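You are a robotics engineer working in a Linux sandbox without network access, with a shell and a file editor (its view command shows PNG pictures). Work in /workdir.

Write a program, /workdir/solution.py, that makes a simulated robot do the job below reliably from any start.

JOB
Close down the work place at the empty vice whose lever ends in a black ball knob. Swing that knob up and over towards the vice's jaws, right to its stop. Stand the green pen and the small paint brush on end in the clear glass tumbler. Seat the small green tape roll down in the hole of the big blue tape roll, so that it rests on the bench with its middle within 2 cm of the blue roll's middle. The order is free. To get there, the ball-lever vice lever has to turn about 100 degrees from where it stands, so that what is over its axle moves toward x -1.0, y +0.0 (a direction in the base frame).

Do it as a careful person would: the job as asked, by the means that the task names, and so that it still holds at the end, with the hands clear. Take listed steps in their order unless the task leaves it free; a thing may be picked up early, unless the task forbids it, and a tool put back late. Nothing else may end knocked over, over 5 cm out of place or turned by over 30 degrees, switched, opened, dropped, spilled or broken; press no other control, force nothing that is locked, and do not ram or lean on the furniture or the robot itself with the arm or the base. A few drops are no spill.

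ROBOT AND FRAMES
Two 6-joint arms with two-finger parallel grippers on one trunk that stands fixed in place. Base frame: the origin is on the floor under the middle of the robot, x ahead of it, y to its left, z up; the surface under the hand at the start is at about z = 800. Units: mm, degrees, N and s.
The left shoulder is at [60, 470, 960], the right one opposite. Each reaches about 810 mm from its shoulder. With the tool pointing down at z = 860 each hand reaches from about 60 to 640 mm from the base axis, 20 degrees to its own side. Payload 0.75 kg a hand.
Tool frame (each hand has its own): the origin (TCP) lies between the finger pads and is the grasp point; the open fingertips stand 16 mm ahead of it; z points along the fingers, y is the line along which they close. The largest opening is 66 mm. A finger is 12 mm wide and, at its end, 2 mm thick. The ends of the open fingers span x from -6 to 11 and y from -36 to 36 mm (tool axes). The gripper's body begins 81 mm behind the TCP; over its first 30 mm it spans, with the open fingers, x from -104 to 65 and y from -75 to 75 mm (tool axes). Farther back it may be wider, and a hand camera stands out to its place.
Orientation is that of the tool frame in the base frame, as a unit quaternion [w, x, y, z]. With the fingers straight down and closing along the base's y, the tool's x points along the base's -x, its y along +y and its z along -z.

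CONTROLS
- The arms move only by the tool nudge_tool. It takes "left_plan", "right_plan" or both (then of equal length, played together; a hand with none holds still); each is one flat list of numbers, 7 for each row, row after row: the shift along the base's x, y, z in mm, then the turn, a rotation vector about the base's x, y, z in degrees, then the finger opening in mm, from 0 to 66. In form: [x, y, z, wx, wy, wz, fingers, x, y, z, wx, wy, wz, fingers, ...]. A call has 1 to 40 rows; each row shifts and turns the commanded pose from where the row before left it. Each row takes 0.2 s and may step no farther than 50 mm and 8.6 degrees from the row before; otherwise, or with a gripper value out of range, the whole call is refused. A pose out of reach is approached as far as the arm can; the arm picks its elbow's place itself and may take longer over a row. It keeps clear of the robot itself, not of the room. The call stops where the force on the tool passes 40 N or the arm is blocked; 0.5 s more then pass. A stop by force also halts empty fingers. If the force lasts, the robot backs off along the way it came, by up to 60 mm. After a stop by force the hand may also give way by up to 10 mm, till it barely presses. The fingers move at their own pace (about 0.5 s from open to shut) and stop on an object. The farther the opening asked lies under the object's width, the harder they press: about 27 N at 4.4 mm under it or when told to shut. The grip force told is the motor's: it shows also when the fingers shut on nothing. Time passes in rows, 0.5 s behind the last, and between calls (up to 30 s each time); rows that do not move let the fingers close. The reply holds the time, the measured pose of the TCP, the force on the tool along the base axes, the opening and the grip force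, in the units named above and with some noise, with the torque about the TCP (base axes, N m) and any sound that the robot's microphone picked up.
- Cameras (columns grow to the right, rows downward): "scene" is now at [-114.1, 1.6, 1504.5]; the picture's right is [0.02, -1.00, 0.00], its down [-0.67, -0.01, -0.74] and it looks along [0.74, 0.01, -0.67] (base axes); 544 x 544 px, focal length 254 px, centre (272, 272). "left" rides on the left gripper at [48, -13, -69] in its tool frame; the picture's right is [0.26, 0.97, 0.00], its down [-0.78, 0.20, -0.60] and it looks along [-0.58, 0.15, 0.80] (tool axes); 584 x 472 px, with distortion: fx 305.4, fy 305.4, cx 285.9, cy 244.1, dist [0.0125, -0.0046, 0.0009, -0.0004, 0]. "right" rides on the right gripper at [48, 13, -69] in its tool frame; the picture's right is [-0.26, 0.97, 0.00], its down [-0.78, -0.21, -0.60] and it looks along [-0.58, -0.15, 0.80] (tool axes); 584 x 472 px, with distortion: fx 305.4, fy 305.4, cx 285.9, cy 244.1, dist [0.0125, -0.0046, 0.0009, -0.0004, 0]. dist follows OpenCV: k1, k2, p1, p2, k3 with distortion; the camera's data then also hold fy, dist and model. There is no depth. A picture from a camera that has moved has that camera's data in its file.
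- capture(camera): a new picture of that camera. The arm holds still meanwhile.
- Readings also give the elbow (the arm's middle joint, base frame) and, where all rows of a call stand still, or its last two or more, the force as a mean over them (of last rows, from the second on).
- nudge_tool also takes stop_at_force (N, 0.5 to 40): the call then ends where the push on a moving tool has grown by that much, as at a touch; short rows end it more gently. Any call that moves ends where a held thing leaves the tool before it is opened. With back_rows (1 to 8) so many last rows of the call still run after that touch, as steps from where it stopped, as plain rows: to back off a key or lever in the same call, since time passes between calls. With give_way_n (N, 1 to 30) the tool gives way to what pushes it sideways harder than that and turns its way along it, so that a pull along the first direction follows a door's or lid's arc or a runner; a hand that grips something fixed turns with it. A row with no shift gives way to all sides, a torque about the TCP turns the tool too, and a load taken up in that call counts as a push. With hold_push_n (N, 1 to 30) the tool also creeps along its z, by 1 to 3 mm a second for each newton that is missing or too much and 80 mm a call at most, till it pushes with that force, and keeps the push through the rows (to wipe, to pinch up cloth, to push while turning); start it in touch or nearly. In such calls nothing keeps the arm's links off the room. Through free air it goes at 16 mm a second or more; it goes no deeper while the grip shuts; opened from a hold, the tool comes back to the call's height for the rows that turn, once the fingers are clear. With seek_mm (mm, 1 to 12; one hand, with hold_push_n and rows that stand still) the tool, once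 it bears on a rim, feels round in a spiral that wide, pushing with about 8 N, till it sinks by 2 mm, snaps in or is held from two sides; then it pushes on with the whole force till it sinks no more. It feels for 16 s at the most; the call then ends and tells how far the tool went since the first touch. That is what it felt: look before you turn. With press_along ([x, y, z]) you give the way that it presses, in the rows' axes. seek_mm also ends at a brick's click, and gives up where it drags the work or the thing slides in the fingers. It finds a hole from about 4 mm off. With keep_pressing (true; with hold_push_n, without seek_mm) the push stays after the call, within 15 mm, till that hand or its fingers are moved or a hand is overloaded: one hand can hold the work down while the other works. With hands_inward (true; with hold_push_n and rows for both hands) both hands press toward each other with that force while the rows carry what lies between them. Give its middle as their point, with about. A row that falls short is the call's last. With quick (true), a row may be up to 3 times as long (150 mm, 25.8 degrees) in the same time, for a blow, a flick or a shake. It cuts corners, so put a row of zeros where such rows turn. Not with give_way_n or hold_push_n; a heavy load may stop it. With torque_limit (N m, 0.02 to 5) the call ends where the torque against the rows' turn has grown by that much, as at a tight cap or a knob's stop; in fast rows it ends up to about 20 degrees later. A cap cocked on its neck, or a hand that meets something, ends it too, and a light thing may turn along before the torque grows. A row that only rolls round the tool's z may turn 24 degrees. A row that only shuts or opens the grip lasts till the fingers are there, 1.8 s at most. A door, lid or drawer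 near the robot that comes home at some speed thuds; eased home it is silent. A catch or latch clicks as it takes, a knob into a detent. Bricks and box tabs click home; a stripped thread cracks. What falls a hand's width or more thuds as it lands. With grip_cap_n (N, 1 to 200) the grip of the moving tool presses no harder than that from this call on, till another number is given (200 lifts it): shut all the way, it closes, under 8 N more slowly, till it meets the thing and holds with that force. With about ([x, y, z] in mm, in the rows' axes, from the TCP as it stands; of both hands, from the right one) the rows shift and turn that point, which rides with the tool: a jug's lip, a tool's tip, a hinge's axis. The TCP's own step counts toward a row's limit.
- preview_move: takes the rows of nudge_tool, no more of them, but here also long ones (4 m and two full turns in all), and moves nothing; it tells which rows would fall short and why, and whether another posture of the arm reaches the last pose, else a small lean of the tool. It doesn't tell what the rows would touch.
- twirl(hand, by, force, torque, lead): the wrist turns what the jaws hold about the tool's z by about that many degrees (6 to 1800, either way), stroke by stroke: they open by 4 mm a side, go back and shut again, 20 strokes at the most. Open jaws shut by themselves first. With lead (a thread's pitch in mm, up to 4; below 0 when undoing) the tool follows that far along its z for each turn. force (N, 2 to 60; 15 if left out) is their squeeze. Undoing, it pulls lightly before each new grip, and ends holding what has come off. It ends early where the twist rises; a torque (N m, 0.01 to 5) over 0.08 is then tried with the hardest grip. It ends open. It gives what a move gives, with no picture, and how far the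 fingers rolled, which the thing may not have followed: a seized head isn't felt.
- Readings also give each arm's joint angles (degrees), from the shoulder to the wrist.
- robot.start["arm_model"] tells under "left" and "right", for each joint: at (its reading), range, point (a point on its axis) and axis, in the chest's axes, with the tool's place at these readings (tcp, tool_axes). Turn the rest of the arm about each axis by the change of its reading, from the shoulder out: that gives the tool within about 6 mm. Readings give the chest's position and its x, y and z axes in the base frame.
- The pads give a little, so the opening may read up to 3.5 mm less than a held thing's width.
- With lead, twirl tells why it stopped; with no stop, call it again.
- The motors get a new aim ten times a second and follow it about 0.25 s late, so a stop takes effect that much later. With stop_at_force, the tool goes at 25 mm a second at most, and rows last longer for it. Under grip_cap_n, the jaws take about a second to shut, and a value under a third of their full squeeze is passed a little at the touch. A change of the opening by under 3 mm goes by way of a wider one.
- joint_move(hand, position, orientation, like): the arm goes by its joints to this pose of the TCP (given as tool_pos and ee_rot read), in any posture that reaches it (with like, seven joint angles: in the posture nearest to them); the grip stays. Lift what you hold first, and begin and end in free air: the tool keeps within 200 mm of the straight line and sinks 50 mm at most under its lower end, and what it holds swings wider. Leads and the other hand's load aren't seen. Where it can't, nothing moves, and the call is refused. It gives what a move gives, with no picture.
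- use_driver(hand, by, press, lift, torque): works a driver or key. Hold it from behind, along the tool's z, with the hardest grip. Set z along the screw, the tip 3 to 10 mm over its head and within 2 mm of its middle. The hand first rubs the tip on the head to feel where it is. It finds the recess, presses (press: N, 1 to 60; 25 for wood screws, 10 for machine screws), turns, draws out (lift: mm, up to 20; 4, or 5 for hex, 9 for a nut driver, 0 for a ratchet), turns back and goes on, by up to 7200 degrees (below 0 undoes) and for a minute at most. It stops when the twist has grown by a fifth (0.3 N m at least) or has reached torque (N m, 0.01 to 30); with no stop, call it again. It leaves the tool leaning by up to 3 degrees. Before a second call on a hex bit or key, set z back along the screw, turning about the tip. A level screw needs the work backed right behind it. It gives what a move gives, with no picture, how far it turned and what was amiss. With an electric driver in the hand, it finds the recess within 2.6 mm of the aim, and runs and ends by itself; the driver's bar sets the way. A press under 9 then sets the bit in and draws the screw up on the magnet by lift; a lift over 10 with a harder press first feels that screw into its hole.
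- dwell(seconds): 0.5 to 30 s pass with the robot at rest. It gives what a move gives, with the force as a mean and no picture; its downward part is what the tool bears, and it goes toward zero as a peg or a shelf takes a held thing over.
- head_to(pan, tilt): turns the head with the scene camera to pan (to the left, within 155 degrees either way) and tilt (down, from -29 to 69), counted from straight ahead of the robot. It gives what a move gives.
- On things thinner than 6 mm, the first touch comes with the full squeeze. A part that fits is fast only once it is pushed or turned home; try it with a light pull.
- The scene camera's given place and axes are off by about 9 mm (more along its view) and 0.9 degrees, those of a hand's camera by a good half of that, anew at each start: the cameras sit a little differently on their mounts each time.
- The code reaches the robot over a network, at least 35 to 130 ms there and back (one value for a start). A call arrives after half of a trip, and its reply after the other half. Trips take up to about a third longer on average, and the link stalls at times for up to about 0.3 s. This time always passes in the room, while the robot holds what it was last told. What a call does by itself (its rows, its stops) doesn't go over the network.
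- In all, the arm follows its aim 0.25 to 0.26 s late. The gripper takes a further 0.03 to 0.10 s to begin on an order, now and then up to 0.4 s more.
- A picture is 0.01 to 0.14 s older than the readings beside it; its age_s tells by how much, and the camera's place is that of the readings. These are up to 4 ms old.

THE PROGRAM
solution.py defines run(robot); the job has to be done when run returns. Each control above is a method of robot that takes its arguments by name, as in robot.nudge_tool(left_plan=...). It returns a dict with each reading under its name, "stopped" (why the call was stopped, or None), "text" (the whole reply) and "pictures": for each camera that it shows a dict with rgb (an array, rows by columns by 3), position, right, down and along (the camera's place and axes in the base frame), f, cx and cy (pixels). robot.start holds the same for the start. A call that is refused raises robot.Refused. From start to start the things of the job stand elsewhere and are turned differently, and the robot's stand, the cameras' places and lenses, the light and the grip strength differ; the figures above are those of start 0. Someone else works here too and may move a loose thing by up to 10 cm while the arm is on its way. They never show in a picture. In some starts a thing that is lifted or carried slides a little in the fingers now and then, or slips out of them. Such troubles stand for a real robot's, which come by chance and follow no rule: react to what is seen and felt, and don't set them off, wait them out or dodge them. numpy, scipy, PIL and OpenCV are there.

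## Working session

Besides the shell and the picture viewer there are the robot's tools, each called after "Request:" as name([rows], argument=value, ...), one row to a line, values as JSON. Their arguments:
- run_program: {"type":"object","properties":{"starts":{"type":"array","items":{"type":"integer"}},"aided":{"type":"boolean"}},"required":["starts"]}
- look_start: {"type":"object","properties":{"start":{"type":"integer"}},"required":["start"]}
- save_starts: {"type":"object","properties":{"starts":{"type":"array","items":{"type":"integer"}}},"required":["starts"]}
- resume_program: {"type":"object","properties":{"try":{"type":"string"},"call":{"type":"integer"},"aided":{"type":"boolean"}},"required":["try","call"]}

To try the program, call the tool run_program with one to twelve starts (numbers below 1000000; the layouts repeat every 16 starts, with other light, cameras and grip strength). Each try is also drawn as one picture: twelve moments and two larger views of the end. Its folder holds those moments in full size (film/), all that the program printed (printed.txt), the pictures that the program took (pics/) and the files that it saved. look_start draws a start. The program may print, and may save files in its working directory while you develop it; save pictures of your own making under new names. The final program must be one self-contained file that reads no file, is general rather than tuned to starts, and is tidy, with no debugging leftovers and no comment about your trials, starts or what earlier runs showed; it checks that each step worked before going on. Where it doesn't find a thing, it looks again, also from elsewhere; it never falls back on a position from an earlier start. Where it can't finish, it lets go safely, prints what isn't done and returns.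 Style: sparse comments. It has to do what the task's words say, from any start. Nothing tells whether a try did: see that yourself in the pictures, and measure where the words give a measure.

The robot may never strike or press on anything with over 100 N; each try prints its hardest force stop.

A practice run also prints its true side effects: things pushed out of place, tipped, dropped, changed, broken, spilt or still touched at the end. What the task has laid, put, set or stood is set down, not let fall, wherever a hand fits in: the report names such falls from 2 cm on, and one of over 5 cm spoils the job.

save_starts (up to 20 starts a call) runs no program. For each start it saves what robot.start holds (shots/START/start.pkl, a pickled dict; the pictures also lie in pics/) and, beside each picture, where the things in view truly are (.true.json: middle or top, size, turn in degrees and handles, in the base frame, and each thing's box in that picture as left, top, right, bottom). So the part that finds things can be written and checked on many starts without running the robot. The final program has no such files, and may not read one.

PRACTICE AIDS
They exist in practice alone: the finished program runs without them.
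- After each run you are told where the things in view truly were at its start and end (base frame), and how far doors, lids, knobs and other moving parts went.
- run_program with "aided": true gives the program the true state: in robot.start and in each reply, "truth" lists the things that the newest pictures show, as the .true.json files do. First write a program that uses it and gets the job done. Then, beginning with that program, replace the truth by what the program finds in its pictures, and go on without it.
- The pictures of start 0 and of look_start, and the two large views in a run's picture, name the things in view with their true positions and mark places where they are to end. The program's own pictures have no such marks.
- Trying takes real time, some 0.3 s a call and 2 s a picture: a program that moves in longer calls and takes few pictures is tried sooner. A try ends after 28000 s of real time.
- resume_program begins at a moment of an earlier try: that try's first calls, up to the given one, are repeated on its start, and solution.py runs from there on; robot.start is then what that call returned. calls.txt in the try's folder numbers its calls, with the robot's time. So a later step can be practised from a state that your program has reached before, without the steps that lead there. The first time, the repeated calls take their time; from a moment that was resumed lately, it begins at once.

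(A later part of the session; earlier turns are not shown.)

```bash
cd /workdir && cat dev/p4.py
```

```text
# ---------------------------------------------------------------- planning

class Planner:
    """Weighs postures against the arm's limits and the obstacles."""

    def __init__(self, room):
        self.room = room

    def gap(self, arm, q, opening, skip=(), load=None):
        """Least clearance of the hand, forearm and load. That of fingers and load counts for more."""
        p, R = arm.pose(q)
        spheres = np.vstack([hand_spheres(opening), load.spheres()]) if load else hand_spheres(opening)
        elbow, wrist = np.moveaxis(arm.chain.frames(q + arm.error[:6])[3][..., [2, 4], :], -2, 0)
        forearm = np.stack([wrist + share * (elbow - wrist) for share in (0.2, 0.4, 0.6)], -2)
        points = np.concatenate([forearm, p[..., None, :] + spheres[:, :3] @ np.swapaxes(R, -1, -2)], -2)
        radii, bulky = np.r_[36, 36, 36, spheres[:, 3]], np.arange(len(spheres) + 3) < len(BODY) + 3
        gap = np.minimum(self.room.distance(points, skip), np.where(bulky, points[..., 2] - BENCH, np.inf)) - radii
        return (gap * np.where(bulky, 1, 2.5)).min(-1)

    def cost(self, arm, q, opening, skip=(), load=None):
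        cost = arm.strain(q)
        ok = np.isfinite(cost)
        if ok.any():
            gap = self.gap(arm, q[ok], opening, skip, load)
            cost[ok] += np.where(gap > 2, 8 * np.maximum(1 - gap / 32, 0) ** 2, np.inf)
        return cost

    def route(self, arm, goal):
        """Joint stations to the goal, lifting the arm at the shoulder where that gives more room."""
        lift, options = np.eye(6)[1], []
        for first, last in zip(*grid(*[[0, 6, 14, 26]] * 2)):
            stations = np.array([arm.q, arm.q - first * lift, goal - last * lift, goal])
            path = np.vstack([between(stations[:2], 3)[1:], between(stations[1:3], 24), between(stations[2:], 3)[:-1]])
            if stations[:, 1].min() > arm.chain.low[1] + 2:
                gap = self.gap(arm, path, max(arm.opening, arm.grip), load=arm.load)
                over = arm.pose(path)[0][:, 2].min() - min(arm.pose(stations[[0, 3]])[0][:, 2])
                options.append(((np.maximum(1 - gap / 45, 0) ** 3).sum() + 0.012 * (first + last) - 0.02 * min(over, 0), gap.min(), stations))
        _, gap, stations = min(options, key=lambda option: option[0])
        if gap < min(0, self.gap(arm, arm.q, arm.opening, load=arm.load) - 1):
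            raise Trouble('no free way for the arm')
        return stations[1:]

    def viewpoints(self, arm, thing, near, distance):
        """Postures like near from which the hand camera has the thing in clear sight, from different sides."""
        near = arm.q if near is None else near
        usual, (offset, axes) = arm.pose(near)[1], arm.lens()
        choices = np.concatenate([attitude(*grid(np.arange(-180, 180, 20), np.arange(-30, 81, 15))), [usual]])
        k, ahead, aside, reach = grid(np.arange(len(choices)), [-0.15, -0.35], np.linspace(-0.6, 0.6, 5), [distance, distance + 50])
        R = choices[k]
        sight = apply(R, unit(np.c_[ahead, aside - offset[1] / distance, np.ones(len(k))]))
        C = thing.p + thing.R @ thing.shape.points.mean(0) - reach[:, None] * sight
        q = arm.solve(C - apply(R, offset), R)
        marks = thing.p + thing.shape.points @ thing.R.T
        free = arm.open_view(arm.opening if arm.load else arm.grip, arm.load)
        seen = np.nan_to_num(lookup(free.astype(np.float32), arm.eye.pixels((marks - C[:, None]) @ (R @ axes)))).mean(1)
        slant = 0 if thing.shape is BALL else np.maximum(np.degrees(np.arccos(-sight[:, 2])) - 22, 0) ** 2 / 160
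        unlike = norm(turn_of(R @ usual.T)) / (50 if thing.shape is TUMBLER else 25) + np.abs(q - near).max(1) / 60
        cost = 8 * (1 - seen) + slant + (reach - distance) / 80 + unlike
        cost = np.where(np.isfinite(arm.strain(q)), cost, np.inf)
        best = np.argsort(cost)[:600]
        q, C, R, sight, cost = q[best], C[best], R[best], sight[best], cost[best]
        rays = marks[::4, None] + np.linspace(0.08, 0.7, 12)[:, None] * (C[:, None, None] - marks[::4, None])
        cost += 8 * (self.room.distance(rays, [thing.shape]).min(2) < 4).mean(1)
        cost += self.cost(arm, q, max(arm.opening, arm.grip), load=arm.load)
        lowest = hand_spheres(OPEN) if not arm.load else np.vstack([hand_spheres(OPEN), arm.load.spheres()])
        cost[(C[:, 2:] + R[:, 2] @ (lowest[:, :3] - offset).T).min(1) < BENCH + 35] = np.inf
        if arm.load:
            cost += np.clip((self.room.front + 50 - (C + R @ (arm.load.p - offset))[:, 0]) / 15, 0, 6)
        chosen = []
        while len(chosen) < 3 and np.isfinite(cost).any():
            k = cost.argmin()
            chosen.append(q[k])
            cost = cost + 12 * np.maximum(1 - norm(sight - sight[k]) / 0.4, 0)
        if not chosen:
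            raise Trouble(f'no place to see the {thing.shape.name} from')
        return chosen

    def grasps(self, thing):
        """Candidate tool poses on a thing that lies on the bench, its lower end in its own frame, and how poor each hold is."""
        shape = thing.shape
        raised = thing.p[2] - shape.z
        if shape is GREEN_ROLL:
            side, flip, tilt = grid(np.arange(0, 360, 20), [-90, 90], [-15, 0, 15])
            spot, R = thing.p + shape.wall[0] * heading(side), attitude(side + flip, tilt)
            tips, feet, cost = BENCH + raised + 9.5, np.zeros(len(side)), np.abs(tilt) / 20
        else:
            k, tilt, twist, way = grid(np.arange(len(shape.holds)), [-33, -24, -15, -5], [0, -7, 7], [1, -1])
            feet, grips, cost = np.array(shape.holds, float)[k].T
            spot = thing.p + grips[:, None] * thing.R[:, 0]
            R = attitude(bearing(thing.R[:, 0]) + np.where(feet * way > 0, 180, 0) + twist, way * tilt)
            tips, cost = BENCH + (raised if raised > 5 else min(raised, 0) / 2), cost + np.abs(twist) / 5 + (tilt / 33) ** 2 + 4 * (way < 0)
        p = spot - 11 * R[..., 2]
        p[:, 2] = tips - TIP * R[:, 2, 2] + 5 * np.abs(R[:, 2, 0])
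        return p, R, feet, cost

    def rests(self, load, foot, goal):
        """Candidate tool poses in which the load rests in the goal thing, and how far from ideal each is."""
        if load.shape is GREEN_ROLL:
            R = turn(np.arange(0, 360, 15)[:, None] * UP) @ load.R.T
            outward = unit(apply(R, -load.p) * [1, 1, 0])
            p = goal.p + (GREEN_ROLL.z - BLUE_ROLL.z) * UP - 3.5 * outward - apply(R, load.p)
            return p, R, np.zeros(len(p))
        if load.shape is BRUSH:
            lean = np.arange(0.0, 360, 15)
            feet, rolls = 4 * heading(lean), [0, 180]
        else:
            lean, along, aside = grid(np.arange(0.0, 360, 15), np.arange(-4, 23, 5), np.arange(-16, 17, 8))
            feet, rolls = along[:, None] * heading(lean) + aside[:, None] * heading(lean + 90), np.arange(0, 360, 20)
        t = np.c_[feet[:, :2], np.full(len(lean), 4), RIM_CROSSING[load.shape] * heading(lean)[:, :2], lean]
        cost = (np.maximum(norm(feet) - 14, 0) / 8) ** 2 + np.abs(norm(t[:, :2] - t[:, 3:5]) - 18) / 20
        other = self.room.things.get(PEN if load.shape is BRUSH else BRUSH)
        if other and norm(other.p - goal.p) < 60:
            p, R = standing(t, goal, foot)
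            points = p[:, None, None] + (load.shape.spheres[:, :3] @ np.swapaxes(R, 1, 2))[:, None] + np.arange(0, 110, 10)[:, None, None] * UP
            gap = (other.distance(points) - load.shape.spheres[:, 3]).min((1, 2))
            cost = cost + 5 * np.maximum(1 - gap / 10, 0) ** 2
        best = []
        for direction in np.unique(lean):
            own = np.nonzero(lean == direction)[0]
            best.append(own[cost[own].argmin()])
        k, roll = grid(best, rolls)
        p, R = standing(t[k] + roll[:, None] * np.eye(6)[5], goal, foot)
        R = R @ load.R.T
        return p - apply(R, load.p), R, cost[k] + 3 * np.maximum(R[:, 2, 2] + 0.7, 0)

    def placing(self, arm, load, foot, goal):
        """The best pose in which to let go of the load: (cost, position, axes)."""
        p, R, cost = self.rests(load, foot, goal)
        width, rise = load.shape.width, RISE[goal.shape]
        stages = [(0.3 * rise * UP, width), (0.6 * rise * UP, width), (rise * UP, width)]
        if goal.shape is TUMBLER:
            stages.append((-55 * R[..., 2], width + 14))
        skip = [load.shape, BLUE_ROLL] if goal.shape is BLUE_ROLL else [load.shape]
        cost = cost + self.cost(arm, arm.solve(p, R), width + 14, skip)
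        for shift, opening in stages:
            ok = np.isfinite(cost)
            if ok.any():
                cost[ok] += 0.4 * self.cost(arm, arm.solve((p + shift)[ok], R[ok]), opening, skip)
        k = cost.argmin()
        return cost[k], p[k], R[k]

    def picking(self, arms, thing, goal):
        """The best way to take the thing so that it can be put in the goal: (arm, position, axes, lower end)."""
        p, R, feet, poor = self.grasps(thing)
        options = []
        for arm in arms:
            opening = thing.shape.width + SPREAD[thing.shape]
            cost = poor + self.cost(arm, arm.solve(p, R), opening, [thing.shape])
            cost = cost + 0.5 * self.cost(arm, arm.solve(p + HOVER * UP, R), opening, [thing.shape])
            cost = cost + 0.3 * arm.strain(arm.solve(p + 2.5 * HOVER * UP, R)).clip(0, 10)
            for k in np.argsort(cost)[:14]:
                if np.isfinite(cost[k]):
                    total = cost[k] + self.placing(arm, in_hand(thing, p[k], R[k]), feet[k], goal)[0]
                    options.append((total, arm, p[k], R[k], feet[k]))
        best = min(options, key=lambda option: option[0], default=[np.inf])
        if not np.isfinite(best[0]):
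            raise Trouble(f'no way to reach the {thing.shape.name}')
        return best[1:]

    def swing(self, arm, start):
        """The best hold on the knob: (cost, tool axes as a function of the lever's angle)."""
        skew, first, last = grid(np.arange(-60, 61, 10), np.arange(38, 111, 6), np.arange(100, 191, 10))

        def axes(angle, k=slice(None)):
            rod = lever_line(angle)
            ahead, side = lever_line(angle + 90), np.array([0.0, 1.0, 0.0])
            b = np.radians(skew[k])[..., None]
            a = np.radians(first[k] + (last[k] - first[k]) * (angle - LEVER_OPEN) / LEVER_SWING)[..., None]
            y = np.cos(b) * side + np.sin(b) * ahead
            z = np.cos(a) * rod + np.sin(a) * np.cross(y, rod)
            return np.stack([np.cross(y, z), y, z], -1)

        cost = np.zeros(len(skew))
        angles = np.linspace(start, LEVER_OPEN + LEVER_SWING + LEVER_BEYOND, 7)
        for angle, back in [(start, 50), *[(angle, 0) for angle in angles], (angles[-1], 60)]:
            R, knob = axes(angle), self.room.axle + LEVER * lever_line(angle)
            p = knob - back * R[..., 2]
            body = p[:, None] + BODY[:, :3] @ np.swapaxes(R, 1, 2)
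            gap = (rod_distance(body, self.room.axle, knob) - BODY[:, 3]).min(1)
            q = arm.solve(p, R)
            stretch = 0 if back else np.nan_to_num(200 / q[:, 2])
            cost = cost + stretch + self.cost(arm, q, OPEN, [BALL]) + np.where(gap > 3, 8 * np.maximum(1 - gap / 25, 0) ** 2, np.inf)
        cost = cost + np.abs(skew) / 40 + np.abs(last - first) / 80
        best = cost.argmin()
        return cost[best], lambda angle: axes(angle, best)


HOVER = 40.0
SPREAD = {GREEN_ROLL: 15, PEN: 24, BRUSH: 22}
RISE = {BLUE_ROLL: 45, TUMBLER: 110}
RIM_CROSSING = {BRUSH: 22, PEN: 26}


def in_hand(thing, p, R):
    """The thing in the frame of a tool that closes on it at this pose."""
    where, axes = R.T @ (thing.p - p), R.T @ thing.R
    if thing.shape.holds:
        grip = where - (where @ axes[:, 0]) * axes[:, 0]
        long = unit(axes[:, 0] * [1, 0, 1])
        where = grip * [1, 0, 1] + (where @ axes[:, 0]) * long
        side = np.array([0, np.sign(axes[1, 1]), 0])
        axes = np.c_[long, side, np.cross(long, side)]
    else:
        where[1] = np.sign(where[1]) * np.sqrt(max(thing.shape.wall[0] ** 2 - where[0] ** 2, 0))
    return Thing(thing.shape, where, axes)
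```

```bash
cd /workdir && cat dev/p5.py dev/debug.py dev/build.sh dev/lg.sh
```

```text
# ---------------------------------------------------------------- the job

# Left hand poses over the bench, mirrored for the right one: x, y, z, yaw, pitch.
SURVEY = [(270, 470, 1070, 0, 0), (270, 340, 1060, 0, -10), (270, 210, 1060, -10, 0), (270, 80, 1060, -25, 5),
          (330, -10, 1080, -50, 30), (400, 110, 1060, -20, 5), (380, 180, 1070, -110, 0), (410, 250, 1060, 0, 0),
          (360, 250, 1060, 70, 0), (410, 380, 1070, 10, -5), (400, 500, 1070, -10, 0), (330, 400, 1080, -50, 25)]
LOOSE = (GREEN_ROLL, BLUE_ROLL, TUMBLER, BRUSH, PEN)
GOALS = {GREEN_ROLL: BLUE_ROLL, BRUSH: TUMBLER, PEN: TUMBLER}


class Job:
    def __init__(self, robot):
        self.robot = robot
        self.arms = [Arm(robot, 'left'), Arm(robot, 'right')]
        self.things, self.handled, self.measured = {}, {}, {}
        self.plan = self.taken_at = self.foot = None
        self.sweeps = 0

    # Getting about and looking.

    def home(self, arm):
        return arm.chain.solve(np.array([260.0, 480 * arm.sign, 1150]), DOWN)

    def travel(self, arm, q):
        for other in self.arms:
            if other is not arm and np.abs(other.q - self.home(other)).max() > 5:
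                other.follow(self.plan.route(other, self.home(other)) if self.plan else self.home(other))
        arm.follow(self.plan.route(arm, q) if self.plan else q)

    def sweep(self, arms):
        """Pictures of the whole bench, each time from somewhat different places."""
        views, shift = [], 30 * min(self.sweeps, 1) * heading(140.0 * self.sweeps)
        self.sweeps += 1
        for arm in arms:
            for x, y, z, yaw, pitch in SURVEY:
                q = arm.chain.solve([x, y * arm.sign, z] + shift, attitude(yaw * arm.sign, pitch))
                if np.isfinite(q).all() and (not self.plan or self.plan.gap(arm, q, OPEN, load=arm.load) > 15):
                    self.travel(arm, q)
                    views.append(arm.look(past=arm.load))
        return views

    def spot(self, shape, views, near=None, reach=0):
        """Notes the best match of a thing. A weak one serves as a place to look at from close by."""
        if shape is BALL and BALL in self.handled:
            thing = search_knob(views, self.plan.room.axle)
        elif near is None:
            thing = search(shape, views, *(((450, -500), (900, 500)) if shape is BALL else ((200, -700), (600, 700))))
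        else:
            thing = search(shape, views, near[:2] - reach, near[:2] + reach, near[2])
        self.things.pop(shape, None)
        if thing.score > 0.6 * shape.enough:
            self.things[shape] = thing
            if shape is BALL and self.plan and BALL not in self.handled:
                self.plan.room.place_vice()
        return thing

    def survey(self):
        """Calibrates the arms on the bench's own landmarks, finds the things and maps what is in the way."""
        for arm in self.arms:
            arm.jump(self.home(arm))
        self.robot.head_to(pan=0, tilt=45)
        views = [View(self.robot.capture(camera='scene')['pictures']['scene'])] + self.sweep(self.arms)
        for arm in self.arms:
            arm.sight_fingers([v for v in views if v.arm is arm])
        features = match_features(views)
        calibrate(views, self.arms, features, (0.08, 0.05, 0.025, 0.012, 0.008))
        for shape in LOOSE:
            self.spot(shape, views)
        anchors = [anchor(thing, views) for thing in self.things.values()]
        calibrate(views, self.arms, features, (0.012, 0.008), [a for a in anchors if len(a[1]) > 1])
        for shape, thing in self.things.items():
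            self.things[shape] = refine(Thing(shape, np.r_[thing.p[:2], shape.z], thing.R), views)
        self.spot(BALL, views)
        self.plan = Planner(Room(views, self.things))

    def known(self, shape):
        if shape not in self.things:
            self.spot(shape, self.sweep([arm for arm in self.arms if arm.load] or self.arms))
        if shape not in self.things:
            raise Trouble(f'the {shape.name} is not to be seen')
        return self.things[shape]

    def photograph(self, arm, thing, distance, near=None):
        views, todo = [], self.plan.viewpoints(arm, thing, near, distance)
        while todo:
            self.travel(arm, todo.pop(int(np.abs(todo - arm.q).max(1).argmin())))
            views.append(arm.look(distance, arm.load))
        return views

    def inspect(self, arm, shape, near=None):
        """Measures a thing from close by, and looks around for it if it is not where it was."""
        for _ in range(3):
            last = self.known(shape)
            views = self.photograph(arm, last, 180, near)
            thing = self.spot(shape, views, last.p, 45)
            if thing.sure and shape.score(views[-1:], thing.p[None], thing.R)[0] > 0.4 * shape.enough:
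                self.measured[shape] = arm
                return thing, views
            self.things[shape] = last
            self.spot(shape, self.photograph(arm, last, 290), np.r_[last.p[:2], shape.z], 45 if shape is BALL else 170)
        raise Trouble(f'the {shape.name} is not where it seemed to be')

    def confirm(self, arm, thing, distance):
        """The thing as one picture from here shows it, at its known height; unchanged if too little of it shows."""
        view = arm.look(distance, arm.load)
        share = thing.shape.in_sight(view, thing.p, thing.R)
        if share <= GLIMPSE:
            return thing
        seen = refine(thing, [view], (2, 2, 2 if thing.shape is BALL else 1e-3), 0.002)
        if seen.score < (0.4 + 0.4 * share) * thing.shape.enough or norm(seen.p - thing.p) > 8:
            self.measured.pop(thing.shape, None)
            raise Trouble(f'the {thing.shape.name} has moved')
        return seen

    # Taking and putting.

    def holds(self, arm):
        return bool(arm.load) and 0.45 * arm.load.shape.width < arm.opening < 1.3 * arm.load.shape.width + 2

    def check_load(self, arm):
        """Makes sure that the load is in the fingers, and measures how it sits there."""
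        load = arm.load
        if not self.holds(arm):
            raise Trouble(f'the {load.shape.name} is not in the hand')
        view, (p, R), pad = arm.look(100), arm.pose(), 11 * UP
        pivots = np.array([[0, 1, 0], np.cross([0, 1, 0], load.R[:, 0]) if load.shape.holds else [1, 0, 0]])

        def seat(t):
            spin = turn(t[:, 3:] @ pivots)
            return apply(spin, load.p - pad) + pad + t[:, :3], spin @ load.R

        def score(t):
            where, axes = seat(t)
            return load.shape.score([view], p + where @ R.T, R @ axes) - 0.004 * np.square(t / [4, 0.5, 2, 5, 2]).sum(1)

        best, value = climb(score, np.zeros(5), [4, 1, 2, 6, 2], 12)
        where, axes = seat(best[None])
        if value > 0.7 * load.shape.enough:
            arm.load = Thing(load.shape, where[0], axes[0], value)
        return Thing(load.shape, where[0], axes[0], value)

    def over_goal(self, arm, load, foot):
        """Joint angles like those in which the load will be let into its goal."""
        goal = GOALS[load.shape]
        _, p, R = self.plan.placing(arm, load, foot, self.known(goal))
        q = arm.solve(p + RISE[goal] * UP, R)
        return q if np.isfinite(q).all() else arm.q

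    def pick(self, shape):
        goal = GOALS[shape]
        arm, p, R, foot = self.plan.picking(self.arms, self.known(shape), self.known(goal))
        arm.grip = OPEN
        if self.measured.get(goal) is not arm:
            self.inspect(arm, goal, self.over_goal(arm, in_hand(self.things[shape], p, R), foot))
        thing, _ = self.inspect(arm, shape, arm.solve(p, R))
        arm, p, R, self.foot = self.plan.picking([arm], thing, self.known(goal))
        arm.grip = shape.width + SPREAD[shape]
        self.travel(arm, arm.solve(p + HOVER * UP, R))
        arm.way_out = HOVER, 0
        arm.settle(p + HOVER * UP, R, 2)
        seen = self.confirm(arm, thing, 135)
        swivel = turn(turn_of(seen.R @ thing.R.T) * (seen.R[:, 0] @ thing.R[:, 0] > 0))
        p, R, thing = seen.p + swivel @ (p - thing.p), swivel @ R, Thing(shape, seen.p, swivel @ thing.R)
        arm.glide(p + 7 * UP, R)
        arm.settle(p + 7 * UP, R)
        arm.glide(p, R, learn=False)
        if arm.settle(p, R, 2, 1, False) > 6:
            raise Trouble(f'the fingers did not get down to the {shape.name}')
        self.handled[shape], self.taken_at = arm, arm.pose()
        arm.squeeze(0)
        arm.load = in_hand(thing, *self.taken_at)
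        del self.things[shape]
        arm.withdraw()
        self.check_load(arm)
        return arm

    def let_go(self, arm, wider, way_out):
        self.things[arm.load.shape] = arm.carried()
        width, arm.load, arm.way_out = arm.opening, None, way_out
        arm.squeeze(width + wider)
        arm.withdraw()

    def put_back(self, arm):
        p, R = self.taken_at
        self.travel(arm, arm.solve(p + HOVER * UP, R))
        arm.way_out = HOVER, 0
        arm.glide(p + UP, R, 8)
        self.let_go(arm, 14, (HOVER, 0))

    def place(self, arm):
        goal = GOALS[arm.load.shape]
        near = self.over_goal(arm, arm.load, self.foot)
        if self.measured.get(goal) is not arm:
            self.inspect(arm, goal, near)
        elif goal is TUMBLER:
            self.travel(arm, self.plan.viewpoints(arm, self.things[goal], near, 180)[0])
            self.confirm(arm, self.things[goal], 180)
        target, rise = self.things[goal], RISE[goal] * UP
        cost, p, R = self.plan.placing(arm, arm.load, self.foot, target)
        if not np.isfinite(cost):
            self.put_back(arm)
            raise Trouble(f'no way to reach the {goal.name}')
        rest = p + R @ arm.load.p, R @ arm.load.R
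        self.travel(arm, arm.solve(p + rise, R))
        self.check_load(arm)
        R = rest[1] @ arm.load.R.T
        p = rest[0] - R @ arm.load.p
        arm.settle(p + rise, R, 2)
        if goal is BLUE_ROLL:
            p = p + self.confirm(arm, target, 135).p - target.p
        arm.way_out = RISE[goal], 0
        arm.glide(p + 20 * UP, R)
        arm.settle(p + 20 * UP, R)
        arm.glide(p, R, 8, False)
        if arm.settle(p, R, 2, 1, False) > 9:
            raise Trouble(f'the {arm.load.shape.name} did not get down into the {goal.name}')
        if goal is TUMBLER:
            self.let_go(arm, 14, (0, 55))
        else:
            self.let_go(arm, 5, arm.way_out)

    def is_put(self, shape):
        """Looks at the goal from close by: is the thing in it?"""
        arm, goal = self.handled[shape], GOALS[shape]
        arm.grip = OPEN
        target, views = self.inspect(arm, goal)
        if goal is BLUE_ROLL:
            thing = search(shape, views, target.p[:2] - 25, target.p[:2] + 25, target.p[2] - 6)
            done = thing.sure and norm((thing.p - target.p)[:2]) < 12 and thing.p[2] < target.p[2] - 2
        else:
            thing = search_tumbler(shape, views, target)
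            done = thing.score > 0.7 * shape.enough
        if done or thing.sure:
            self.things[shape] = thing
        return done

    def put(self, shape):
        arm = next((arm for arm in self.arms if arm.load), None)
        if not arm and shape in self.handled:
            if self.is_put(shape):
                return
            self.inspect(self.handled[shape], shape)
        self.place(arm or self.pick(shape))
        if not self.is_put(shape):
            raise Trouble(f'the {shape.name} is not in the {GOALS[shape].name}')

    # The lever.

    def lever_angle(self, knob):
        x, _, z = knob - self.plan.room.axle
        return np.degrees(np.arctan2(z, x))

    def lead_knob(self, arm, axes):
        """Takes the gripped knob along its arc, yielding to the lever's own path, until it goes no farther.

        A stretched arm is weak along its length, so it pushes across it for as long as the force reads high."""
        end, knob = LEVER_OPEN + LEVER_SWING, arm.pose()[0]
        aim = angle = self.lever_angle(knob)
        axle, push, stops = knob - LEVER * lever_line(angle), 8.0, 0
        while aim < end + LEVER_BEYOND and aim - angle < 6 and stops < 6:
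            angles = np.linspace(aim, aim + np.clip(end - aim, 2, 10), 4)[1:]
            length = unit(knob - arm.chain.points[1])
            force = np.clip((end - aim) / 30, 0, 1) * push * unit(np.cross(length, np.cross(lever_line(aim + 95), length)))
            try:
                arm.follow([arm.solve(axle + LEVER * lever_line(a), axes(a)) for a in angles], 8, False, force)
                aim, push = angles[-1], np.clip(push + 0.4 * (arm.force - 25), 0, 13)
            except Trouble:
                aim, push, stops = self.lever_angle(arm.pose()[0]), min(push + 4, 16), stops + 1
            knob = arm.pose()[0]
            self.things[BALL] = Thing(BALL, knob)
            if abs(arm.opening - BALL.width) > 7:
                raise Trouble('the knob is not in the hand')
            gain, angle = self.lever_angle(knob) - angle, self.lever_angle(knob)
            if angle > end and gain < 0.8:
                return
            axle = axle + 0.6 * (knob - axle - LEVER * lever_line(angle))
        raise Trouble('the lever did not come to its stop')

    def swing_lever(self):
        start = self.lever_angle(self.known(BALL).p)
        arm = min(self.arms, key=lambda arm: self.plan.swing(arm, start)[0])
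        arm.grip = OPEN
        knob, _ = self.inspect(arm, BALL)
        start = self.lever_angle(knob.p)
        cost, axes = self.plan.swing(arm, start)
        if not np.isfinite(cost):
            raise Trouble('no way to reach the knob')
        R = axes(start)
        self.travel(arm, arm.solve(knob.p - 50 * R[:, 2], R))
        arm.settle(knob.p - 50 * R[:, 2], R, 2)
        p = self.confirm(arm, knob, 135).p
        self.handled[BALL], arm.way_out = arm, (0, 60)
        arm.glide(p, R)
        arm.settle(p, R, 2)
        arm.squeeze(0)
        self.lead_knob(arm, axes)
        arm.squeeze(OPEN)
        arm.withdraw()
        if self.lever_angle(self.inspect(arm, BALL)[0].p) < LEVER_OPEN + LEVER_SWING - 1:
            raise Trouble('the lever is not at its stop')

    # Keeping on.

    def recover(self):
        """Forgets a load that is gone, opens fingers that carry nothing and leaves tight places."""
        for arm in self.arms:
            if arm.load and not self.holds(arm):
                lost, arm.load = arm.carried(), None
                self.things[lost.shape] = Thing(lost.shape, np.r_[lost.p[:2], lost.shape.z], turn(bearing(lost.R[:, 0]) * UP))
            if not arm.load and arm.grip == 0:
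                arm.squeeze(arm.opening + 25)
            arm.withdraw()

    def attempt(self, step, *arguments, tries=8):
        for _ in range(tries):
            try:
                self.recover()
                step(*arguments)
                return True
            except Trouble as trouble:
                print(trouble)
        return False

    def clear_hands(self):
        for arm in self.arms:
            if arm.load:
                self.put_back(arm)
            arm.grip = OPEN
            self.travel(arm, self.home(arm))

    def run(self):
        undone = []
        surveyed = self.attempt(self.survey, tries=3)
        for shape, goal in GOALS.items():
            if not (surveyed and self.attempt(self.put, shape)):
                undone.append(f'the {shape.name} into the {goal.name}')
                self.attempt(self.clear_hands)
        if not (surveyed and self.attempt(self.swing_lever)):
            undone.append('the lever to its stop')
        if not self.attempt(self.clear_hands):
            undone.append('the hands out of the way')
        print('Not done: ' + '; '.join(undone) if undone else 'The work place is closed down.')


def run(robot):
    Job(robot).run()


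# ================= development logging (not part of the final program)
import functools, pickle, time, traceback
_log = open('dbg.txt', 'w'); _state = dict(calls=0, truth={}, job=None)
np.set_printoptions(precision=1, suppress=True, linewidth=220)
def _say(*a): print('%3d' % _state['calls'], *a, file=_log, flush=True)
def _fmt(v):
    if isinstance(v, Thing): return '<%s %s ax%s s%.2f>' % (v.shape.name, v.p, (v.R[:, 0] * 100).round().astype(int), v.score)
    if isinstance(v, Shape): return v.name
    if isinstance(v, Arm): return v.side
    if isinstance(v, (tuple, list)): return '(' + ' '.join(_fmt(x) for x in v) + ')' if len(v) < 7 else '[%d]' % len(v)
    if isinstance(v, np.ndarray): return str(v) if v.size <= 6 else '#'
    if isinstance(v, float): return '%.2f' % v
    return str(v) if isinstance(v, (int, str, bool, type(None))) else '.'
def _wrap(owner, name, args=True):
    f = getattr(owner, name) if owner else globals()[name]
    @functools.wraps(f)
    def g(*a, **k):
        try: r = f(*a, **k)
        except Exception as e:
            _say(name, 'RAISED', repr(e)[:200]); raise
        _say(name, _fmt(a[1:] if owner else a) if args else '', '->', _fmt(r)); return r
    setattr(owner, name, g) if owner else globals().__setitem__(name, g)
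for _n in ('confirm', 'check_load'): _wrap(Job, _n, False)
for _n in ('pick', 'place', 'is_put', 'swing_lever', 'let_go', 'put_back'): _wrap(Job, _n)
for _n in ('search', 'search_tumbler', 'search_knob'): _wrap(None, _n, False)
_wrap(Planner, 'picking', False)
_wrap(Arm, 'carried', False)
_NAMES = {'green roll': 'insulating tape', 'blue roll': 'masking tape', 'tumbler': 'tumbler', 'pen': 'green pen', 'brush': 'paint brush'}
_survey = Job.survey
def _sv(self):
    _survey(self); T = _state['truth']
    pairs = [(T[_NAMES[s.name]][0][:2], (t.p + t.R[:, 0] * {'brush': 25, 'pen': 5}.get(s.name, 0))[:2]) for s, t in self.things.items() if _NAMES.get(s.name) in T]
    if len(pairs) > 2:
        a, b = np.array(pairs).transpose(1, 0, 2); A, B = a - a.mean(0), b - b.mean(0)
        Rf = turn(np.degrees(np.arctan2((A[:, 0] * B[:, 1] - A[:, 1] * B[:, 0]).sum(), (A * B).sum())) * UP)
        _state['fit'] = Rf, np.r_[b.mean(0) - Rf[:2, :2] @ a.mean(0), 0]
Job.survey = _sv
_follow = Arm.follow
def _f(self, path, *a, **k):
    try: _follow(self, path, *a, **k)
    finally:
        goal = np.atleast_2d(path)[-1]; r = self.reply
        name = self.load and _NAMES.get(self.load.shape.name)
        if name in _state['truth'] and _state.get('fit'):
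            Rf, tf = _state['fit']; p, R = self.pose(); d = R.T @ (Rf @ np.array(_state['truth'][name][0]) + tf - p) - [0, 0, 11]
            m = self.load.p + self.load.R[:, 0] * {'brush': 25, 'pen': 5}.get(self.load.shape.name, 0) - [0, 0, 11] - (self.load.R[:, 2] * 9.5 if self.load.shape is GREEN_ROLL else 0)
            _say('  HAND', self.load.shape.name, 'true', d.round(), 'pitch %.0f len %.0f' % (np.degrees(np.arctan2(d[2], d[0])), norm(d)), 'model pitch %.0f len %.0f' % (np.degrees(np.arctan2(m[2], m[0])), norm(m)))
        if _state['job'].plan and np.isfinite(goal).all():
            _say('  move', self.side[0], self.pose()[0].round(), 'err', self.pose()[0] - self.pose(goal)[0], 'dq', ((self.q - goal) * 10).round().astype(int), 'F', np.round(r[self.side + '_ft_force']).astype(int), 'o', self.opening, 't', r['clock'])
Arm.follow = _f
_squeeze = Arm.squeeze
def _s(self, *a, **k):
    p = self.pose()[0]; _squeeze(self, *a, **k)
    _say('  squeeze', a, 'o', self.opening, 'gf', self.reply[self.side + '_gripper_force'], 'shift', self.pose()[0] - p)
Arm.squeeze = _s
class _Robot:
    def __init__(self, robot): self.robot, self.start, self.Refused = robot, robot.start, robot.Refused
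    def __getattr__(self, name):
        f = getattr(self.robot, name)
        def g(**k):
            _state['calls'] += 1; r = f(**k)
            if r.get('stopped'): _say('STOPPED', r['stopped'])
            if 'ound' in r.get('text', '') and name != 'capture': _say('TEXT', [l for l in r['text'].split('\n') if 'ound' in l])
            for t in r.get('truth') or []:
                if t['name'] in ('green pen', 'paint brush', 'tumbler', 'insulating tape', 'masking tape', 'ball-lever vice lever'):
                    now = (t['centre'], t.get('tilt'), t.get('yaw'), t.get('foot_top_z'), t.get('now'))
                    if _state['truth'].get(t['name']) != now: _say('  TRUE', t['name'], *now)
                    _state['truth'][t['name']] = now
            return r
        return g
_views = []
_look = Arm.look
def _l(self, *a, **k):
    v = _look(self, *a, **k)
    _views.append(dict(truth=dict(_state['truth']), call=_state['calls'], side=self.side, q=v.q, opening=self.opening, args=a[:1], past=len(a) > 1 and a[1] is not None or k.get('past') is not None, load=self.load and (self.load.shape.name, self.load.p, self.load.R)))
    return v
Arm.look = _l
_ONLY = None
#ONLY
def run(robot):
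    job = _state['job'] = Job(_Robot(robot)); t = time.time()
    try: _ONLY(job) if _ONLY else job.run()
    except Exception: traceback.print_exc(limit=-3); traceback.print_exc(file=_log)
    pickle.dump(dict(views=_views, errors=[a.error for a in job.arms], height=job.plan and job.plan.room.height, things={s.name: (t.p, t.R) for s, t in job.things.items()}, start={k: v for k, v in robot.start.items()}), open('dbg.pkl', 'wb'))
    _say('errors', *[a.error for a in job.arms], 'real %.0f s' % (time.time() - t))
#!/bin/bash
cd /workdir; cat dev/p1.py dev/p2.py dev/p2b.py dev/p3.py dev/p4.py dev/p5.py > dev/core.py
if [ "$1" = final ]; then cp dev/core.py solution.py; else cat dev/core.py dev/debug.py > solution.py; fi
if [ "$1" = lever ]; then sed -i 's/^#ONLY/_ONLY = lambda job: (job.survey(), job.swing_lever())/' solution.py; fi
python3 -m py_compile solution.py && (python3 -m pyflakes dev/core.py 2>/dev/null; wc -l dev/core.py)
#!/bin/bash
# lg.sh RUN [from] [to]: the log without moves; of successive TRUE lines of a thing only the last
awk -v a=${2:-54} -v b=${3:-9999} '$1>=a && $1<=b' runs/$1/dbg.txt | grep -v "  move\|let_go\| place (\|carried\|picking" | sed 's/insulating tape/green/; s/masking tape/blue/; s/ball-lever vice //; s/\.0\b//g; s/ None//g; s/  */ /g; s/ax\[ *100 0 0\] //; s/ shift.*//' | awk '{if($2=="TRUE"&&last==$3){hold=$0}else{if(hold)print hold; hold=""; if($2=="TRUE")hold=$0; else print}; last=($2=="TRUE")?$3:""} END{if(hold)print hold}' | cut -c1-110
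```

```bash
cd /workdir && dev/build.sh
```

```text
1362 dev/core.py
```

Request:
run_program(starts=[0,1,4,9,10,11], aided=true)

```text
start 0: the program ran to its end; ended at 490 s after 289 calls; force stops 24, the hardest at 40 N; side effects: none; picture: runs/014_start0/film.png
truly, at the start (base frame, mm): ball-lever vice lever middle [620.0, 113.0, 924.0], turned to 100.0 degrees (shut 0.0, open 100.0); green pen middle [420.0, -163.0, 804.0], turned 174.0 degrees; tumbler middle [423.0, -9.0, 846.0], turned 10.0 degrees; paint brush middle [245.0, -313.0, 806.0], turned -104.0 degrees; insulating tape middle [290.0, 371.0, 809.0], turned -49.0 degrees; slotted stator middle [391.0, -610.0, 908.0], turned -117.0 degrees; ball-lever vice jaw middle [433.0, 113.0, 879.0], slid to -12.0 (shut -14.0, open 2.0); insulation slip middle [394.0, 165.0, 800.0], turned 170.0 degrees; slotted stator middle [395.0, -610.0, 836.0], turned -170.0 degrees; masking tape middle [422.0, 290.0, 812.0], turned -180.0 degrees; wound stator middle [478.0, 408.0, 898.0], turned -179.0 degrees; wound stator middle [522.0, 409.0, 935.0], turned 91.0 degrees; wound stator middle [566.0, 408.0, 972.0], turned -90.0 degrees; wound stator middle [434.0, 409.0, 861.0], turned 179.0 degrees; wound stator middle [390.0, 408.0, 824.0], turned -89.0 degrees; wound stator middle [522.0, 409.0, 861.0], turned 178.0 degrees
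truly, at the end (base frame, mm): ball-lever vice lever middle [526.0, 113.0, 925.0], turned to -6.0 degrees (shut 0.0, open 100.0); green pen middle [449.0, -22.0, 876.0], turned 34.0 degrees; tumbler middle [423.0, -9.0, 846.0], turned 10.0 degrees; paint brush middle [441.0, -2.0, 876.0], turned -162.0 degrees; insulating tape middle [425.0, 291.0, 809.0], turned 8.0 degrees; slotted stator middle [391.0, -610.0, 908.0], turned -117.0 degrees; wound stator middle [471.0, 500.0, 898.0], turned -88.0 degrees; wound stator middle [514.0, 500.0, 935.0], turned 179.0 degrees; wound stator middle [427.0, 499.0, 861.0], turned -91.0 degrees; wound stator middle [478.0, 408.0, 898.0], turned -179.0 degrees; wound stator middle [434.0, 409.0, 861.0], turned 179.0 degrees; wound stator middle [522.0, 409.0, 935.0], turned 91.0 degrees; wound stator middle [558.0, 500.0, 972.0], turned -92.0 degrees; wound stator middle [383.0, 500.0, 824.0], turned -90.0 degrees; wound stator middle [390.0, 408.0, 824.0], turned -89.0 degrees; wound stator middle [566.0, 408.0, 972.0], turned -90.0 degrees
truly, parts that move: ball-lever vice lever turns from 0 (shut) to 100 (open) degrees: 100 at the start, -6 to 100 on the way, -6 at the end; ball-lever vice jaw slides from -14 (shut) to 2 (open) mm: -12 at the start, -12 to 0.7 on the way, 0.7 at the end; spray trigger turns from 0 (shut) to 20 (open) degrees: -0 at the start, -0 to -0 on the way, -0 at the end; red-grip vice lever turns from 0 (shut) to 100 (open) degrees: -0.8 at the start, -0.8 to -0.8 on the way, -0.8 at the end
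the lever did not come to its stop
the lever did not come to its stop
the lever did not come to its stop
the lever did not come to its stop
The work place is closed down.

start 1: the program ran to its end; ended at 400 s after 227 calls; force stops 6, the hardest at 40 N; side effects: none; picture: runs/014_start1/film.png
truly, at the start (base frame, mm): ball-lever vice lever middle [620.0, 113.0, 924.0], turned to 100.0 degrees (shut 0.0, open 100.0); green pen middle [414.0, -138.0, 804.0], turned -136.0 degrees; tumbler middle [295.0, -107.0, 846.0], turned 64.0 degrees; paint brush middle [357.0, -306.0, 806.0], turned 27.0 degrees; insulating tape middle [300.0, 316.0, 809.0], turned 7.0 degrees; ball-lever vice jaw middle [433.0, 113.0, 879.0], slid to -12.0 (shut -14.0, open 2.0); masking tape middle [283.0, 203.0, 812.0], turned -180.0 degrees; insulation slip middle [394.0, 165.0, 800.0], turned 170.0 degrees; wound stator middle [478.0, 408.0, 898.0], turned -179.0 degrees; wound stator middle [522.0, 409.0, 935.0], turned 91.0 degrees; wound stator middle [566.0, 408.0, 972.0], turned -90.0 degrees; wound stator middle [434.0, 409.0, 861.0], turned 179.0 degrees; wound stator middle [390.0, 408.0, 824.0], turned -89.0 degrees; wound stator middle [522.0, 409.0, 861.0], turned 178.0 degrees; wound stator middle [566.0, 407.0, 898.0], turned 90.0 degrees; insulation slip middle [509.0, -36.0, 800.0], turned 160.0 degrees
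truly, at the end (base frame, mm): ball-lever vice lever middle [526.0, 113.0, 925.0], turned to -6.0 degrees (shut 0.0, open 100.0); tumbler middle [295.0, -107.0, 846.0], turned 64.0 degrees; paint brush middle [278.0, -98.0, 876.0], turned -30.0 degrees; insulating tape middle [283.0, 201.0, 809.0], turned 139.0 degrees; slotted stator middle [391.0, -610.0, 908.0], turned -117.0 degrees; wound stator middle [471.0, 500.0, 898.0], turned -88.0 degrees; wound stator middle [514.0, 500.0, 935.0], turned 179.0 degrees; wound stator middle [427.0, 499.0, 861.0], turned -91.0 degrees; wound stator middle [478.0, 408.0, 898.0], turned -179.0 degrees; wound stator middle [434.0, 409.0, 861.0], turned 179.0 degrees; wound stator middle [522.0, 409.0, 935.0], turned 91.0 degrees; wound stator middle [558.0, 500.0, 972.0], turned -92.0 degrees; wound stator middle [383.0, 500.0, 824.0], turned -90.0 degrees; wound stator middle [390.0, 408.0, 824.0], turned -89.0 degrees; wound stator middle [566.0, 408.0, 972.0], turned -90.0 degrees; slotted stator middle [395.0, -610.0, 836.0], turned -170.0 degrees
truly, parts that move: ball-lever vice lever turns from 0 (shut) to 100 (open) degrees: 100 at the start, -6 to 100 on the way, -6 at the end; ball-lever vice jaw slides from -14 (shut) to 2 (open) mm: -12 at the start, -12 to 0.7 on the way, 0.7 at the end; red-grip vice lever turns from 0 (shut) to 100 (open) degrees: -0.8 at the start, -0.8 to -0.8 on the way, -0.8 at the end; spray trigger turns from 0 (shut) to 20 (open) degrees: -0 at the start, -0 to -0 on the way, -0 at the end
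the lever did not come to its stop
The work place is closed down.

start 4: the program ran to its end; ended at 529 s after 341 calls; force stops 25, the hardest at 40 N; side effects: none; picture: runs/014_start4/film.png
truly, at the start (base frame, mm): ball-lever vice lever middle [620.0, 113.0, 924.0], turned to 100.0 degrees (shut 0.0, open 100.0); green pen middle [443.0, -132.0, 804.0], turned 45.0 degrees; tumbler middle [312.0, -7.0, 846.0], turned 59.0 degrees; paint brush middle [263.0, -316.0, 806.0], turned -90.0 degrees; insulating tape middle [261.0, 397.0, 809.0], turned 166.0 degrees; slotted stator middle [391.0, -610.0, 908.0], turned -117.0 degrees; ball-lever vice jaw middle [433.0, 113.0, 879.0], slid to -12.0 (shut -14.0, open 2.0); slotted stator middle [395.0, -610.0, 836.0], turned -170.0 degrees; insulation slip middle [394.0, 165.0, 800.0], turned 170.0 degrees; masking tape middle [425.0, 253.0, 812.0], turned -180.0 degrees; wound stator middle [522.0, 409.0, 935.0], turned 91.0 degrees; wound stator middle [478.0, 408.0, 898.0], turned -179.0 degrees; wound stator middle [566.0, 408.0, 972.0], turned -90.0 degrees; wound stator middle [434.0, 409.0, 861.0], turned 179.0 degrees; wound stator middle [390.0, 408.0, 824.0], turned -89.0 degrees; wound stator middle [566.0, 407.0, 898.0], turned 90.0 degrees
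truly, at the end (base frame, mm): ball-lever vice lever middle [526.0, 113.0, 925.0], turned to -6.0 degrees (shut 0.0, open 100.0); green pen middle [324.0, 20.0, 878.0], turned 10.0 degrees; tumbler middle [312.0, -7.0, 846.0], turned 59.0 degrees; paint brush middle [330.0, 2.0, 877.0], turned -149.0 degrees; insulating tape middle [423.0, 252.0, 809.0], turned -164.0 degrees; slotted stator middle [391.0, -610.0, 908.0], turned -117.0 degrees; wound stator middle [471.0, 500.0, 898.0], turned -88.0 degrees; wound stator middle [514.0, 500.0, 935.0], turned 179.0 degrees; wound stator middle [427.0, 499.0, 861.0], turned -91.0 degrees; wound stator middle [478.0, 408.0, 898.0], turned -179.0 degrees; wound stator middle [434.0, 409.0, 861.0], turned 179.0 degrees; wound stator middle [522.0, 409.0, 935.0], turned 91.0 degrees; wound stator middle [558.0, 500.0, 972.0], turned -92.0 degrees; wound stator middle [383.0, 500.0, 824.0], turned -90.0 degrees; wound stator middle [390.0, 408.0, 824.0], turned -89.0 degrees; wound stator middle [566.0, 408.0, 972.0], turned -90.0 degrees
truly, parts that move: ball-lever vice lever turns from 0 (shut) to 100 (open) degrees: 100 at the start, -6 to 100 on the way, -6 at the end; ball-lever vice jaw slides from -14 (shut) to 2 (open) mm: -12 at the start, -12 to 0.7 on the way, 0.7 at the end; spray trigger turns from 0 (shut) to 20 (open) degrees: -0 at the start, -0 to -0 on the way, -0 at the end; red-grip vice lever turns from 0 (shut) to 100 (open) degrees: -0.8 at the start, -0.8 to -0.8 on the way, -0.8 at the end
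the brush has moved
the left arm stopped: stopped in row 4 (left hand): the force on the tool passed its limit at 40 N (the readings are from after the stop); the commanded pose is now the measured one
the lever did not come to its stop
the lever did not come to its stop
the lever did not come to its stop
the lever did not come to its stop
The work place is closed down.

start 9: the program ran to its end; ended at 465 s after 277 calls; force stops 12, the hardest at 40 N; side effects: none; picture: runs/014_start9/film.png
truly, at the start (base frame, mm): ball-lever vice lever middle [620.0, 213.0, 924.0], turned to 100.0 degrees (shut 0.0, open 100.0); green pen middle [351.0, -97.0, 804.0], turned 11.0 degrees; tumbler middle [412.0, 28.0, 846.0], turned 86.0 degrees; paint brush middle [388.0, -240.0, 806.0], turned -61.0 degrees; insulating tape middle [259.0, 446.0, 809.0], turned 97.0 degrees; slotted stator middle [391.0, -510.0, 908.0], turned -117.0 degrees; ball-lever vice jaw middle [433.0, 213.0, 879.0], slid to -12.0 (shut -14.0, open 2.0); slotted stator middle [395.0, -510.0, 836.0], turned -170.0 degrees; insulation slip middle [394.0, 265.0, 800.0], turned 170.0 degrees; masking tape middle [406.0, 349.0, 812.0], turned -180.0 degrees; wound stator middle [478.0, 508.0, 898.0], turned -179.0 degrees; wound stator middle [522.0, 509.0, 935.0], turned 91.0 degrees; wound stator middle [434.0, 509.0, 861.0], turned 179.0 degrees; wound stator middle [566.0, 508.0, 972.0], turned -90.0 degrees
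truly, at the end (base frame, mm): ball-lever vice lever middle [526.0, 213.0, 925.0], turned to -6.0 degrees (shut 0.0, open 100.0); green pen middle [426.0, 49.0, 872.0], turned 175.0 degrees; tumbler middle [412.0, 28.0, 846.0], turned 86.0 degrees; paint brush middle [431.0, 27.0, 876.0], turned -180.0 degrees; insulating tape middle [403.0, 348.0, 809.0], turned 143.0 degrees; slotted stator middle [391.0, -510.0, 908.0], turned -117.0 degrees; wound stator middle [478.0, 508.0, 898.0], turned -179.0 degrees; wound stator middle [434.0, 509.0, 861.0], turned 179.0 degrees; wound stator middle [522.0, 509.0, 935.0], turned 91.0 degrees; slotted stator middle [395.0, -510.0, 836.0], turned -170.0 degrees; wound stator middle [471.0, 600.0, 898.0], turned -88.0 degrees; wound stator middle [390.0, 508.0, 824.0], turned -89.0 degrees; wound stator middle [566.0, 508.0, 972.0], turned -90.0 degrees; wound stator middle [514.0, 600.0, 935.0], turned 179.0 degrees; wound stator middle [427.0, 599.0, 861.0], turned -91.0 degrees; wound stator middle [558.0, 600.0, 972.0], turned -92.0 degrees
truly, parts that move: ball-lever vice lever turns from 0 (shut) to 100 (open) degrees: 100 at the start, -6 to 100 on the way, -6 at the end; ball-lever vice jaw slides from -14 (shut) to 2 (open) mm: -12 at the start, -12 to 0.7 on the way, 0.7 at the end; spray trigger turns from 0 (shut) to 20 (open) degrees: -0 at the start, -0 to -0 on the way, -0 at the end; red-grip vice lever turns from 0 (shut) to 100 (open) degrees: -0.8 at the start, -0.8 to -0.8 on the way, -0.8 at the end
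the brush has moved
the lever did not come to its stop
the lever did not come to its stop
The work place is closed down.

start 10: the program ran to its end; ended at 603 s after 378 calls; force stops 12, the hardest at 40 N; side effects: none; picture: runs/014_start10/film.png
truly, at the start (base frame, mm): ball-lever vice lever middle [620.0, -87.0, 924.0], turned to 100.0 degrees (shut 0.0, open 100.0); green pen middle [416.0, -280.0, 804.0], turned 133.0 degrees; tumbler middle [306.0, -276.0, 846.0], turned -8.0 degrees; paint brush middle [305.0, -470.0, 806.0], turned 170.0 degrees; insulating tape middle [242.0, 296.0, 809.0], turned -101.0 degrees; bare core middle [512.0, 536.0, 908.0], turned -167.0 degrees; bare core middle [524.0, 439.0, 908.0], turned -104.0 degrees; ball-lever vice jaw middle [432.0, -87.0, 879.0], slid to -12.0 (shut -14.0, open 2.0); wound stator middle [514.0, 300.0, 935.0], turned 179.0 degrees; wound stator middle [471.0, 300.0, 898.0], turned -88.0 degrees; wound stator middle [558.0, 300.0, 972.0], turned -92.0 degrees; bare core middle [512.0, 537.0, 877.0], turned -110.0 degrees; bare core middle [522.0, 437.0, 877.0], turned -170.0 degrees; wound stator middle [427.0, 299.0, 861.0], turned -91.0 degrees; wound stator middle [602.0, 299.0, 1009.0], turned -178.0 degrees; slot tamper middle [388.0, 519.0, 802.0], turned -90.0 degrees
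truly, at the end (base frame, mm): ball-lever vice lever middle [526.0, -87.0, 925.0], turned to -6.0 degrees (shut 0.0, open 100.0); green pen middle [314.0, -268.0, 866.0], turned -132.0 degrees; tumbler middle [306.0, -276.0, 846.0], turned -8.0 degrees; paint brush middle [322.0, -300.0, 888.0], turned 124.0 degrees; insulating tape middle [397.0, 54.0, 809.0], turned -71.0 degrees; bare core middle [512.0, 536.0, 908.0], turned -167.0 degrees; bare core middle [524.0, 439.0, 908.0], turned -104.0 degrees; slot tamper middle [388.0, 519.0, 802.0], turned -90.0 degrees; wound stator middle [471.0, 300.0, 898.0], turned -88.0 degrees; bare core middle [512.0, 537.0, 877.0], turned -110.0 degrees; wound stator middle [514.0, 300.0, 935.0], turned 179.0 degrees; wound stator middle [427.0, 299.0, 861.0], turned -91.0 degrees; bare core middle [522.0, 437.0, 877.0], turned -170.0 degrees; wound stator middle [558.0, 300.0, 972.0], turned -92.0 degrees; wound stator middle [383.0, 299.0, 824.0], turned -90.0 degrees; insulation slip middle [411.0, 386.0, 800.0], turned -155.0 degrees
truly, parts that move: ball-lever vice lever turns from 0 (shut) to 100 (open) degrees: 100 at the start, -6 to 100 on the way, -6 at the end; ball-lever vice jaw slides from -14 (shut) to 2 (open) mm: -12 at the start, -12 to 0.7 on the way, 0.7 at the end; red-grip vice lever turns from 0 (shut) to 100 (open) degrees: -0.8 at the start, -0.8 to -0.8 on the way, -0.8 at the end; spray trigger turns from 0 (shut) to 20 (open) degrees: -0 at the start, -0 to -0 on the way, -0 at the end; red-grip vice jaw slides from -14 (shut) to 2 (open) mm: 0.1 at the start, 0.1 to 0.1 on the way, 0.1 at the end
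the green roll has moved
the right arm stopped: stopped in row 11 (right hand): the held thing left the tool; the commanded pose is now the measured one
the brush is not in the hand
the right arm stopped: stopped in row 8 (right hand): the held thing left the tool; the commanded pose is now the measured one
the lever did not come to its stop
the lever did not come to its stop
The work place is closed down.

start 11: the program ran to its end; ended at 451 s after 266 calls; force stops 18, the hardest at 40 N; side effects: none; picture: runs/014_start11/film.png
truly, at the start (base frame, mm): ball-lever vice lever middle [620.0, -87.0, 924.0], turned to 100.0 degrees (shut 0.0, open 100.0); green pen middle [270.0, -371.0, 804.0], turned -4.0 degrees; tumbler middle [336.0, -168.0, 846.0], turned 65.0 degrees; paint brush middle [334.0, -474.0, 806.0], turned 167.0 degrees; insulating tape middle [283.0, 206.0, 809.0], turned -172.0 degrees; bare core middle [512.0, 536.0, 908.0], turned -167.0 degrees; bare core middle [524.0, 439.0, 908.0], turned -104.0 degrees; wound stator middle [514.0, 300.0, 935.0], turned 179.0 degrees; wound stator middle [471.0, 300.0, 898.0], turned -88.0 degrees; bare core middle [512.0, 537.0, 877.0], turned -110.0 degrees; bare core middle [522.0, 437.0, 877.0], turned -170.0 degrees; wound stator middle [558.0, 300.0, 972.0], turned -92.0 degrees; ball-lever vice jaw middle [432.0, -87.0, 879.0], slid to -12.0 (shut -14.0, open 2.0); wound stator middle [427.0, 299.0, 861.0], turned -91.0 degrees; slot tamper middle [388.0, 519.0, 802.0], turned -90.0 degrees; bare core middle [602.0, 520.0, 939.0], turned -115.0 degrees
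truly, at the end (base frame, mm): ball-lever vice lever middle [526.0, -87.0, 925.0], turned to -6.0 degrees (shut 0.0, open 100.0); green pen middle [338.0, -150.0, 870.0], turned 128.0 degrees; tumbler middle [336.0, -168.0, 846.0], turned 65.0 degrees; paint brush middle [315.0, -149.0, 888.0], turned -43.0 degrees; insulating tape middle [346.0, 50.0, 809.0], turned -176.0 degrees; bare core middle [512.0, 536.0, 908.0], turned -167.0 degrees; bare core middle [524.0, 439.0, 908.0], turned -104.0 degrees; slot tamper middle [388.0, 519.0, 802.0], turned -90.0 degrees; bare core middle [512.0, 537.0, 877.0], turned -110.0 degrees; wound stator middle [471.0, 300.0, 898.0], turned -88.0 degrees; wound stator middle [514.0, 300.0, 935.0], turned 179.0 degrees; wound stator middle [427.0, 299.0, 861.0], turned -91.0 degrees; bare core middle [522.0, 437.0, 877.0], turned -170.0 degrees; wound stator middle [558.0, 300.0, 972.0], turned -92.0 degrees; insulation slip middle [411.0, 386.0, 800.0], turned -155.0 degrees; wound stator middle [383.0, 299.0, 824.0], turned -90.0 degrees
truly, parts that move: ball-lever vice lever turns from 0 (shut) to 100 (open) degrees: 100 at the start, -6 to 100 on the way, -6 at the end; ball-lever vice jaw slides from -14 (shut) to 2 (open) mm: -12 at the start, -12 to 0.7 on the way, 0.7 at the end; spray trigger turns from 0 (shut) to 20 (open) degrees: -0 at the start, -0 to -0 on the way, -0 at the end; red-grip vice lever turns from 0 (shut) to 100 (open) degrees: -0.8 at the start, -0.8 to -0.8 on the way, -0.8 at the end; red-grip vice jaw slides from -14 (shut) to 2 (open) mm: 0.1 at the start, 0.1 to 0.1 on the way, 0.1 at the end
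the lever did not come to its stop
the lever did not come to its stop
the lever did not come to its stop
The work place is closed down.
```

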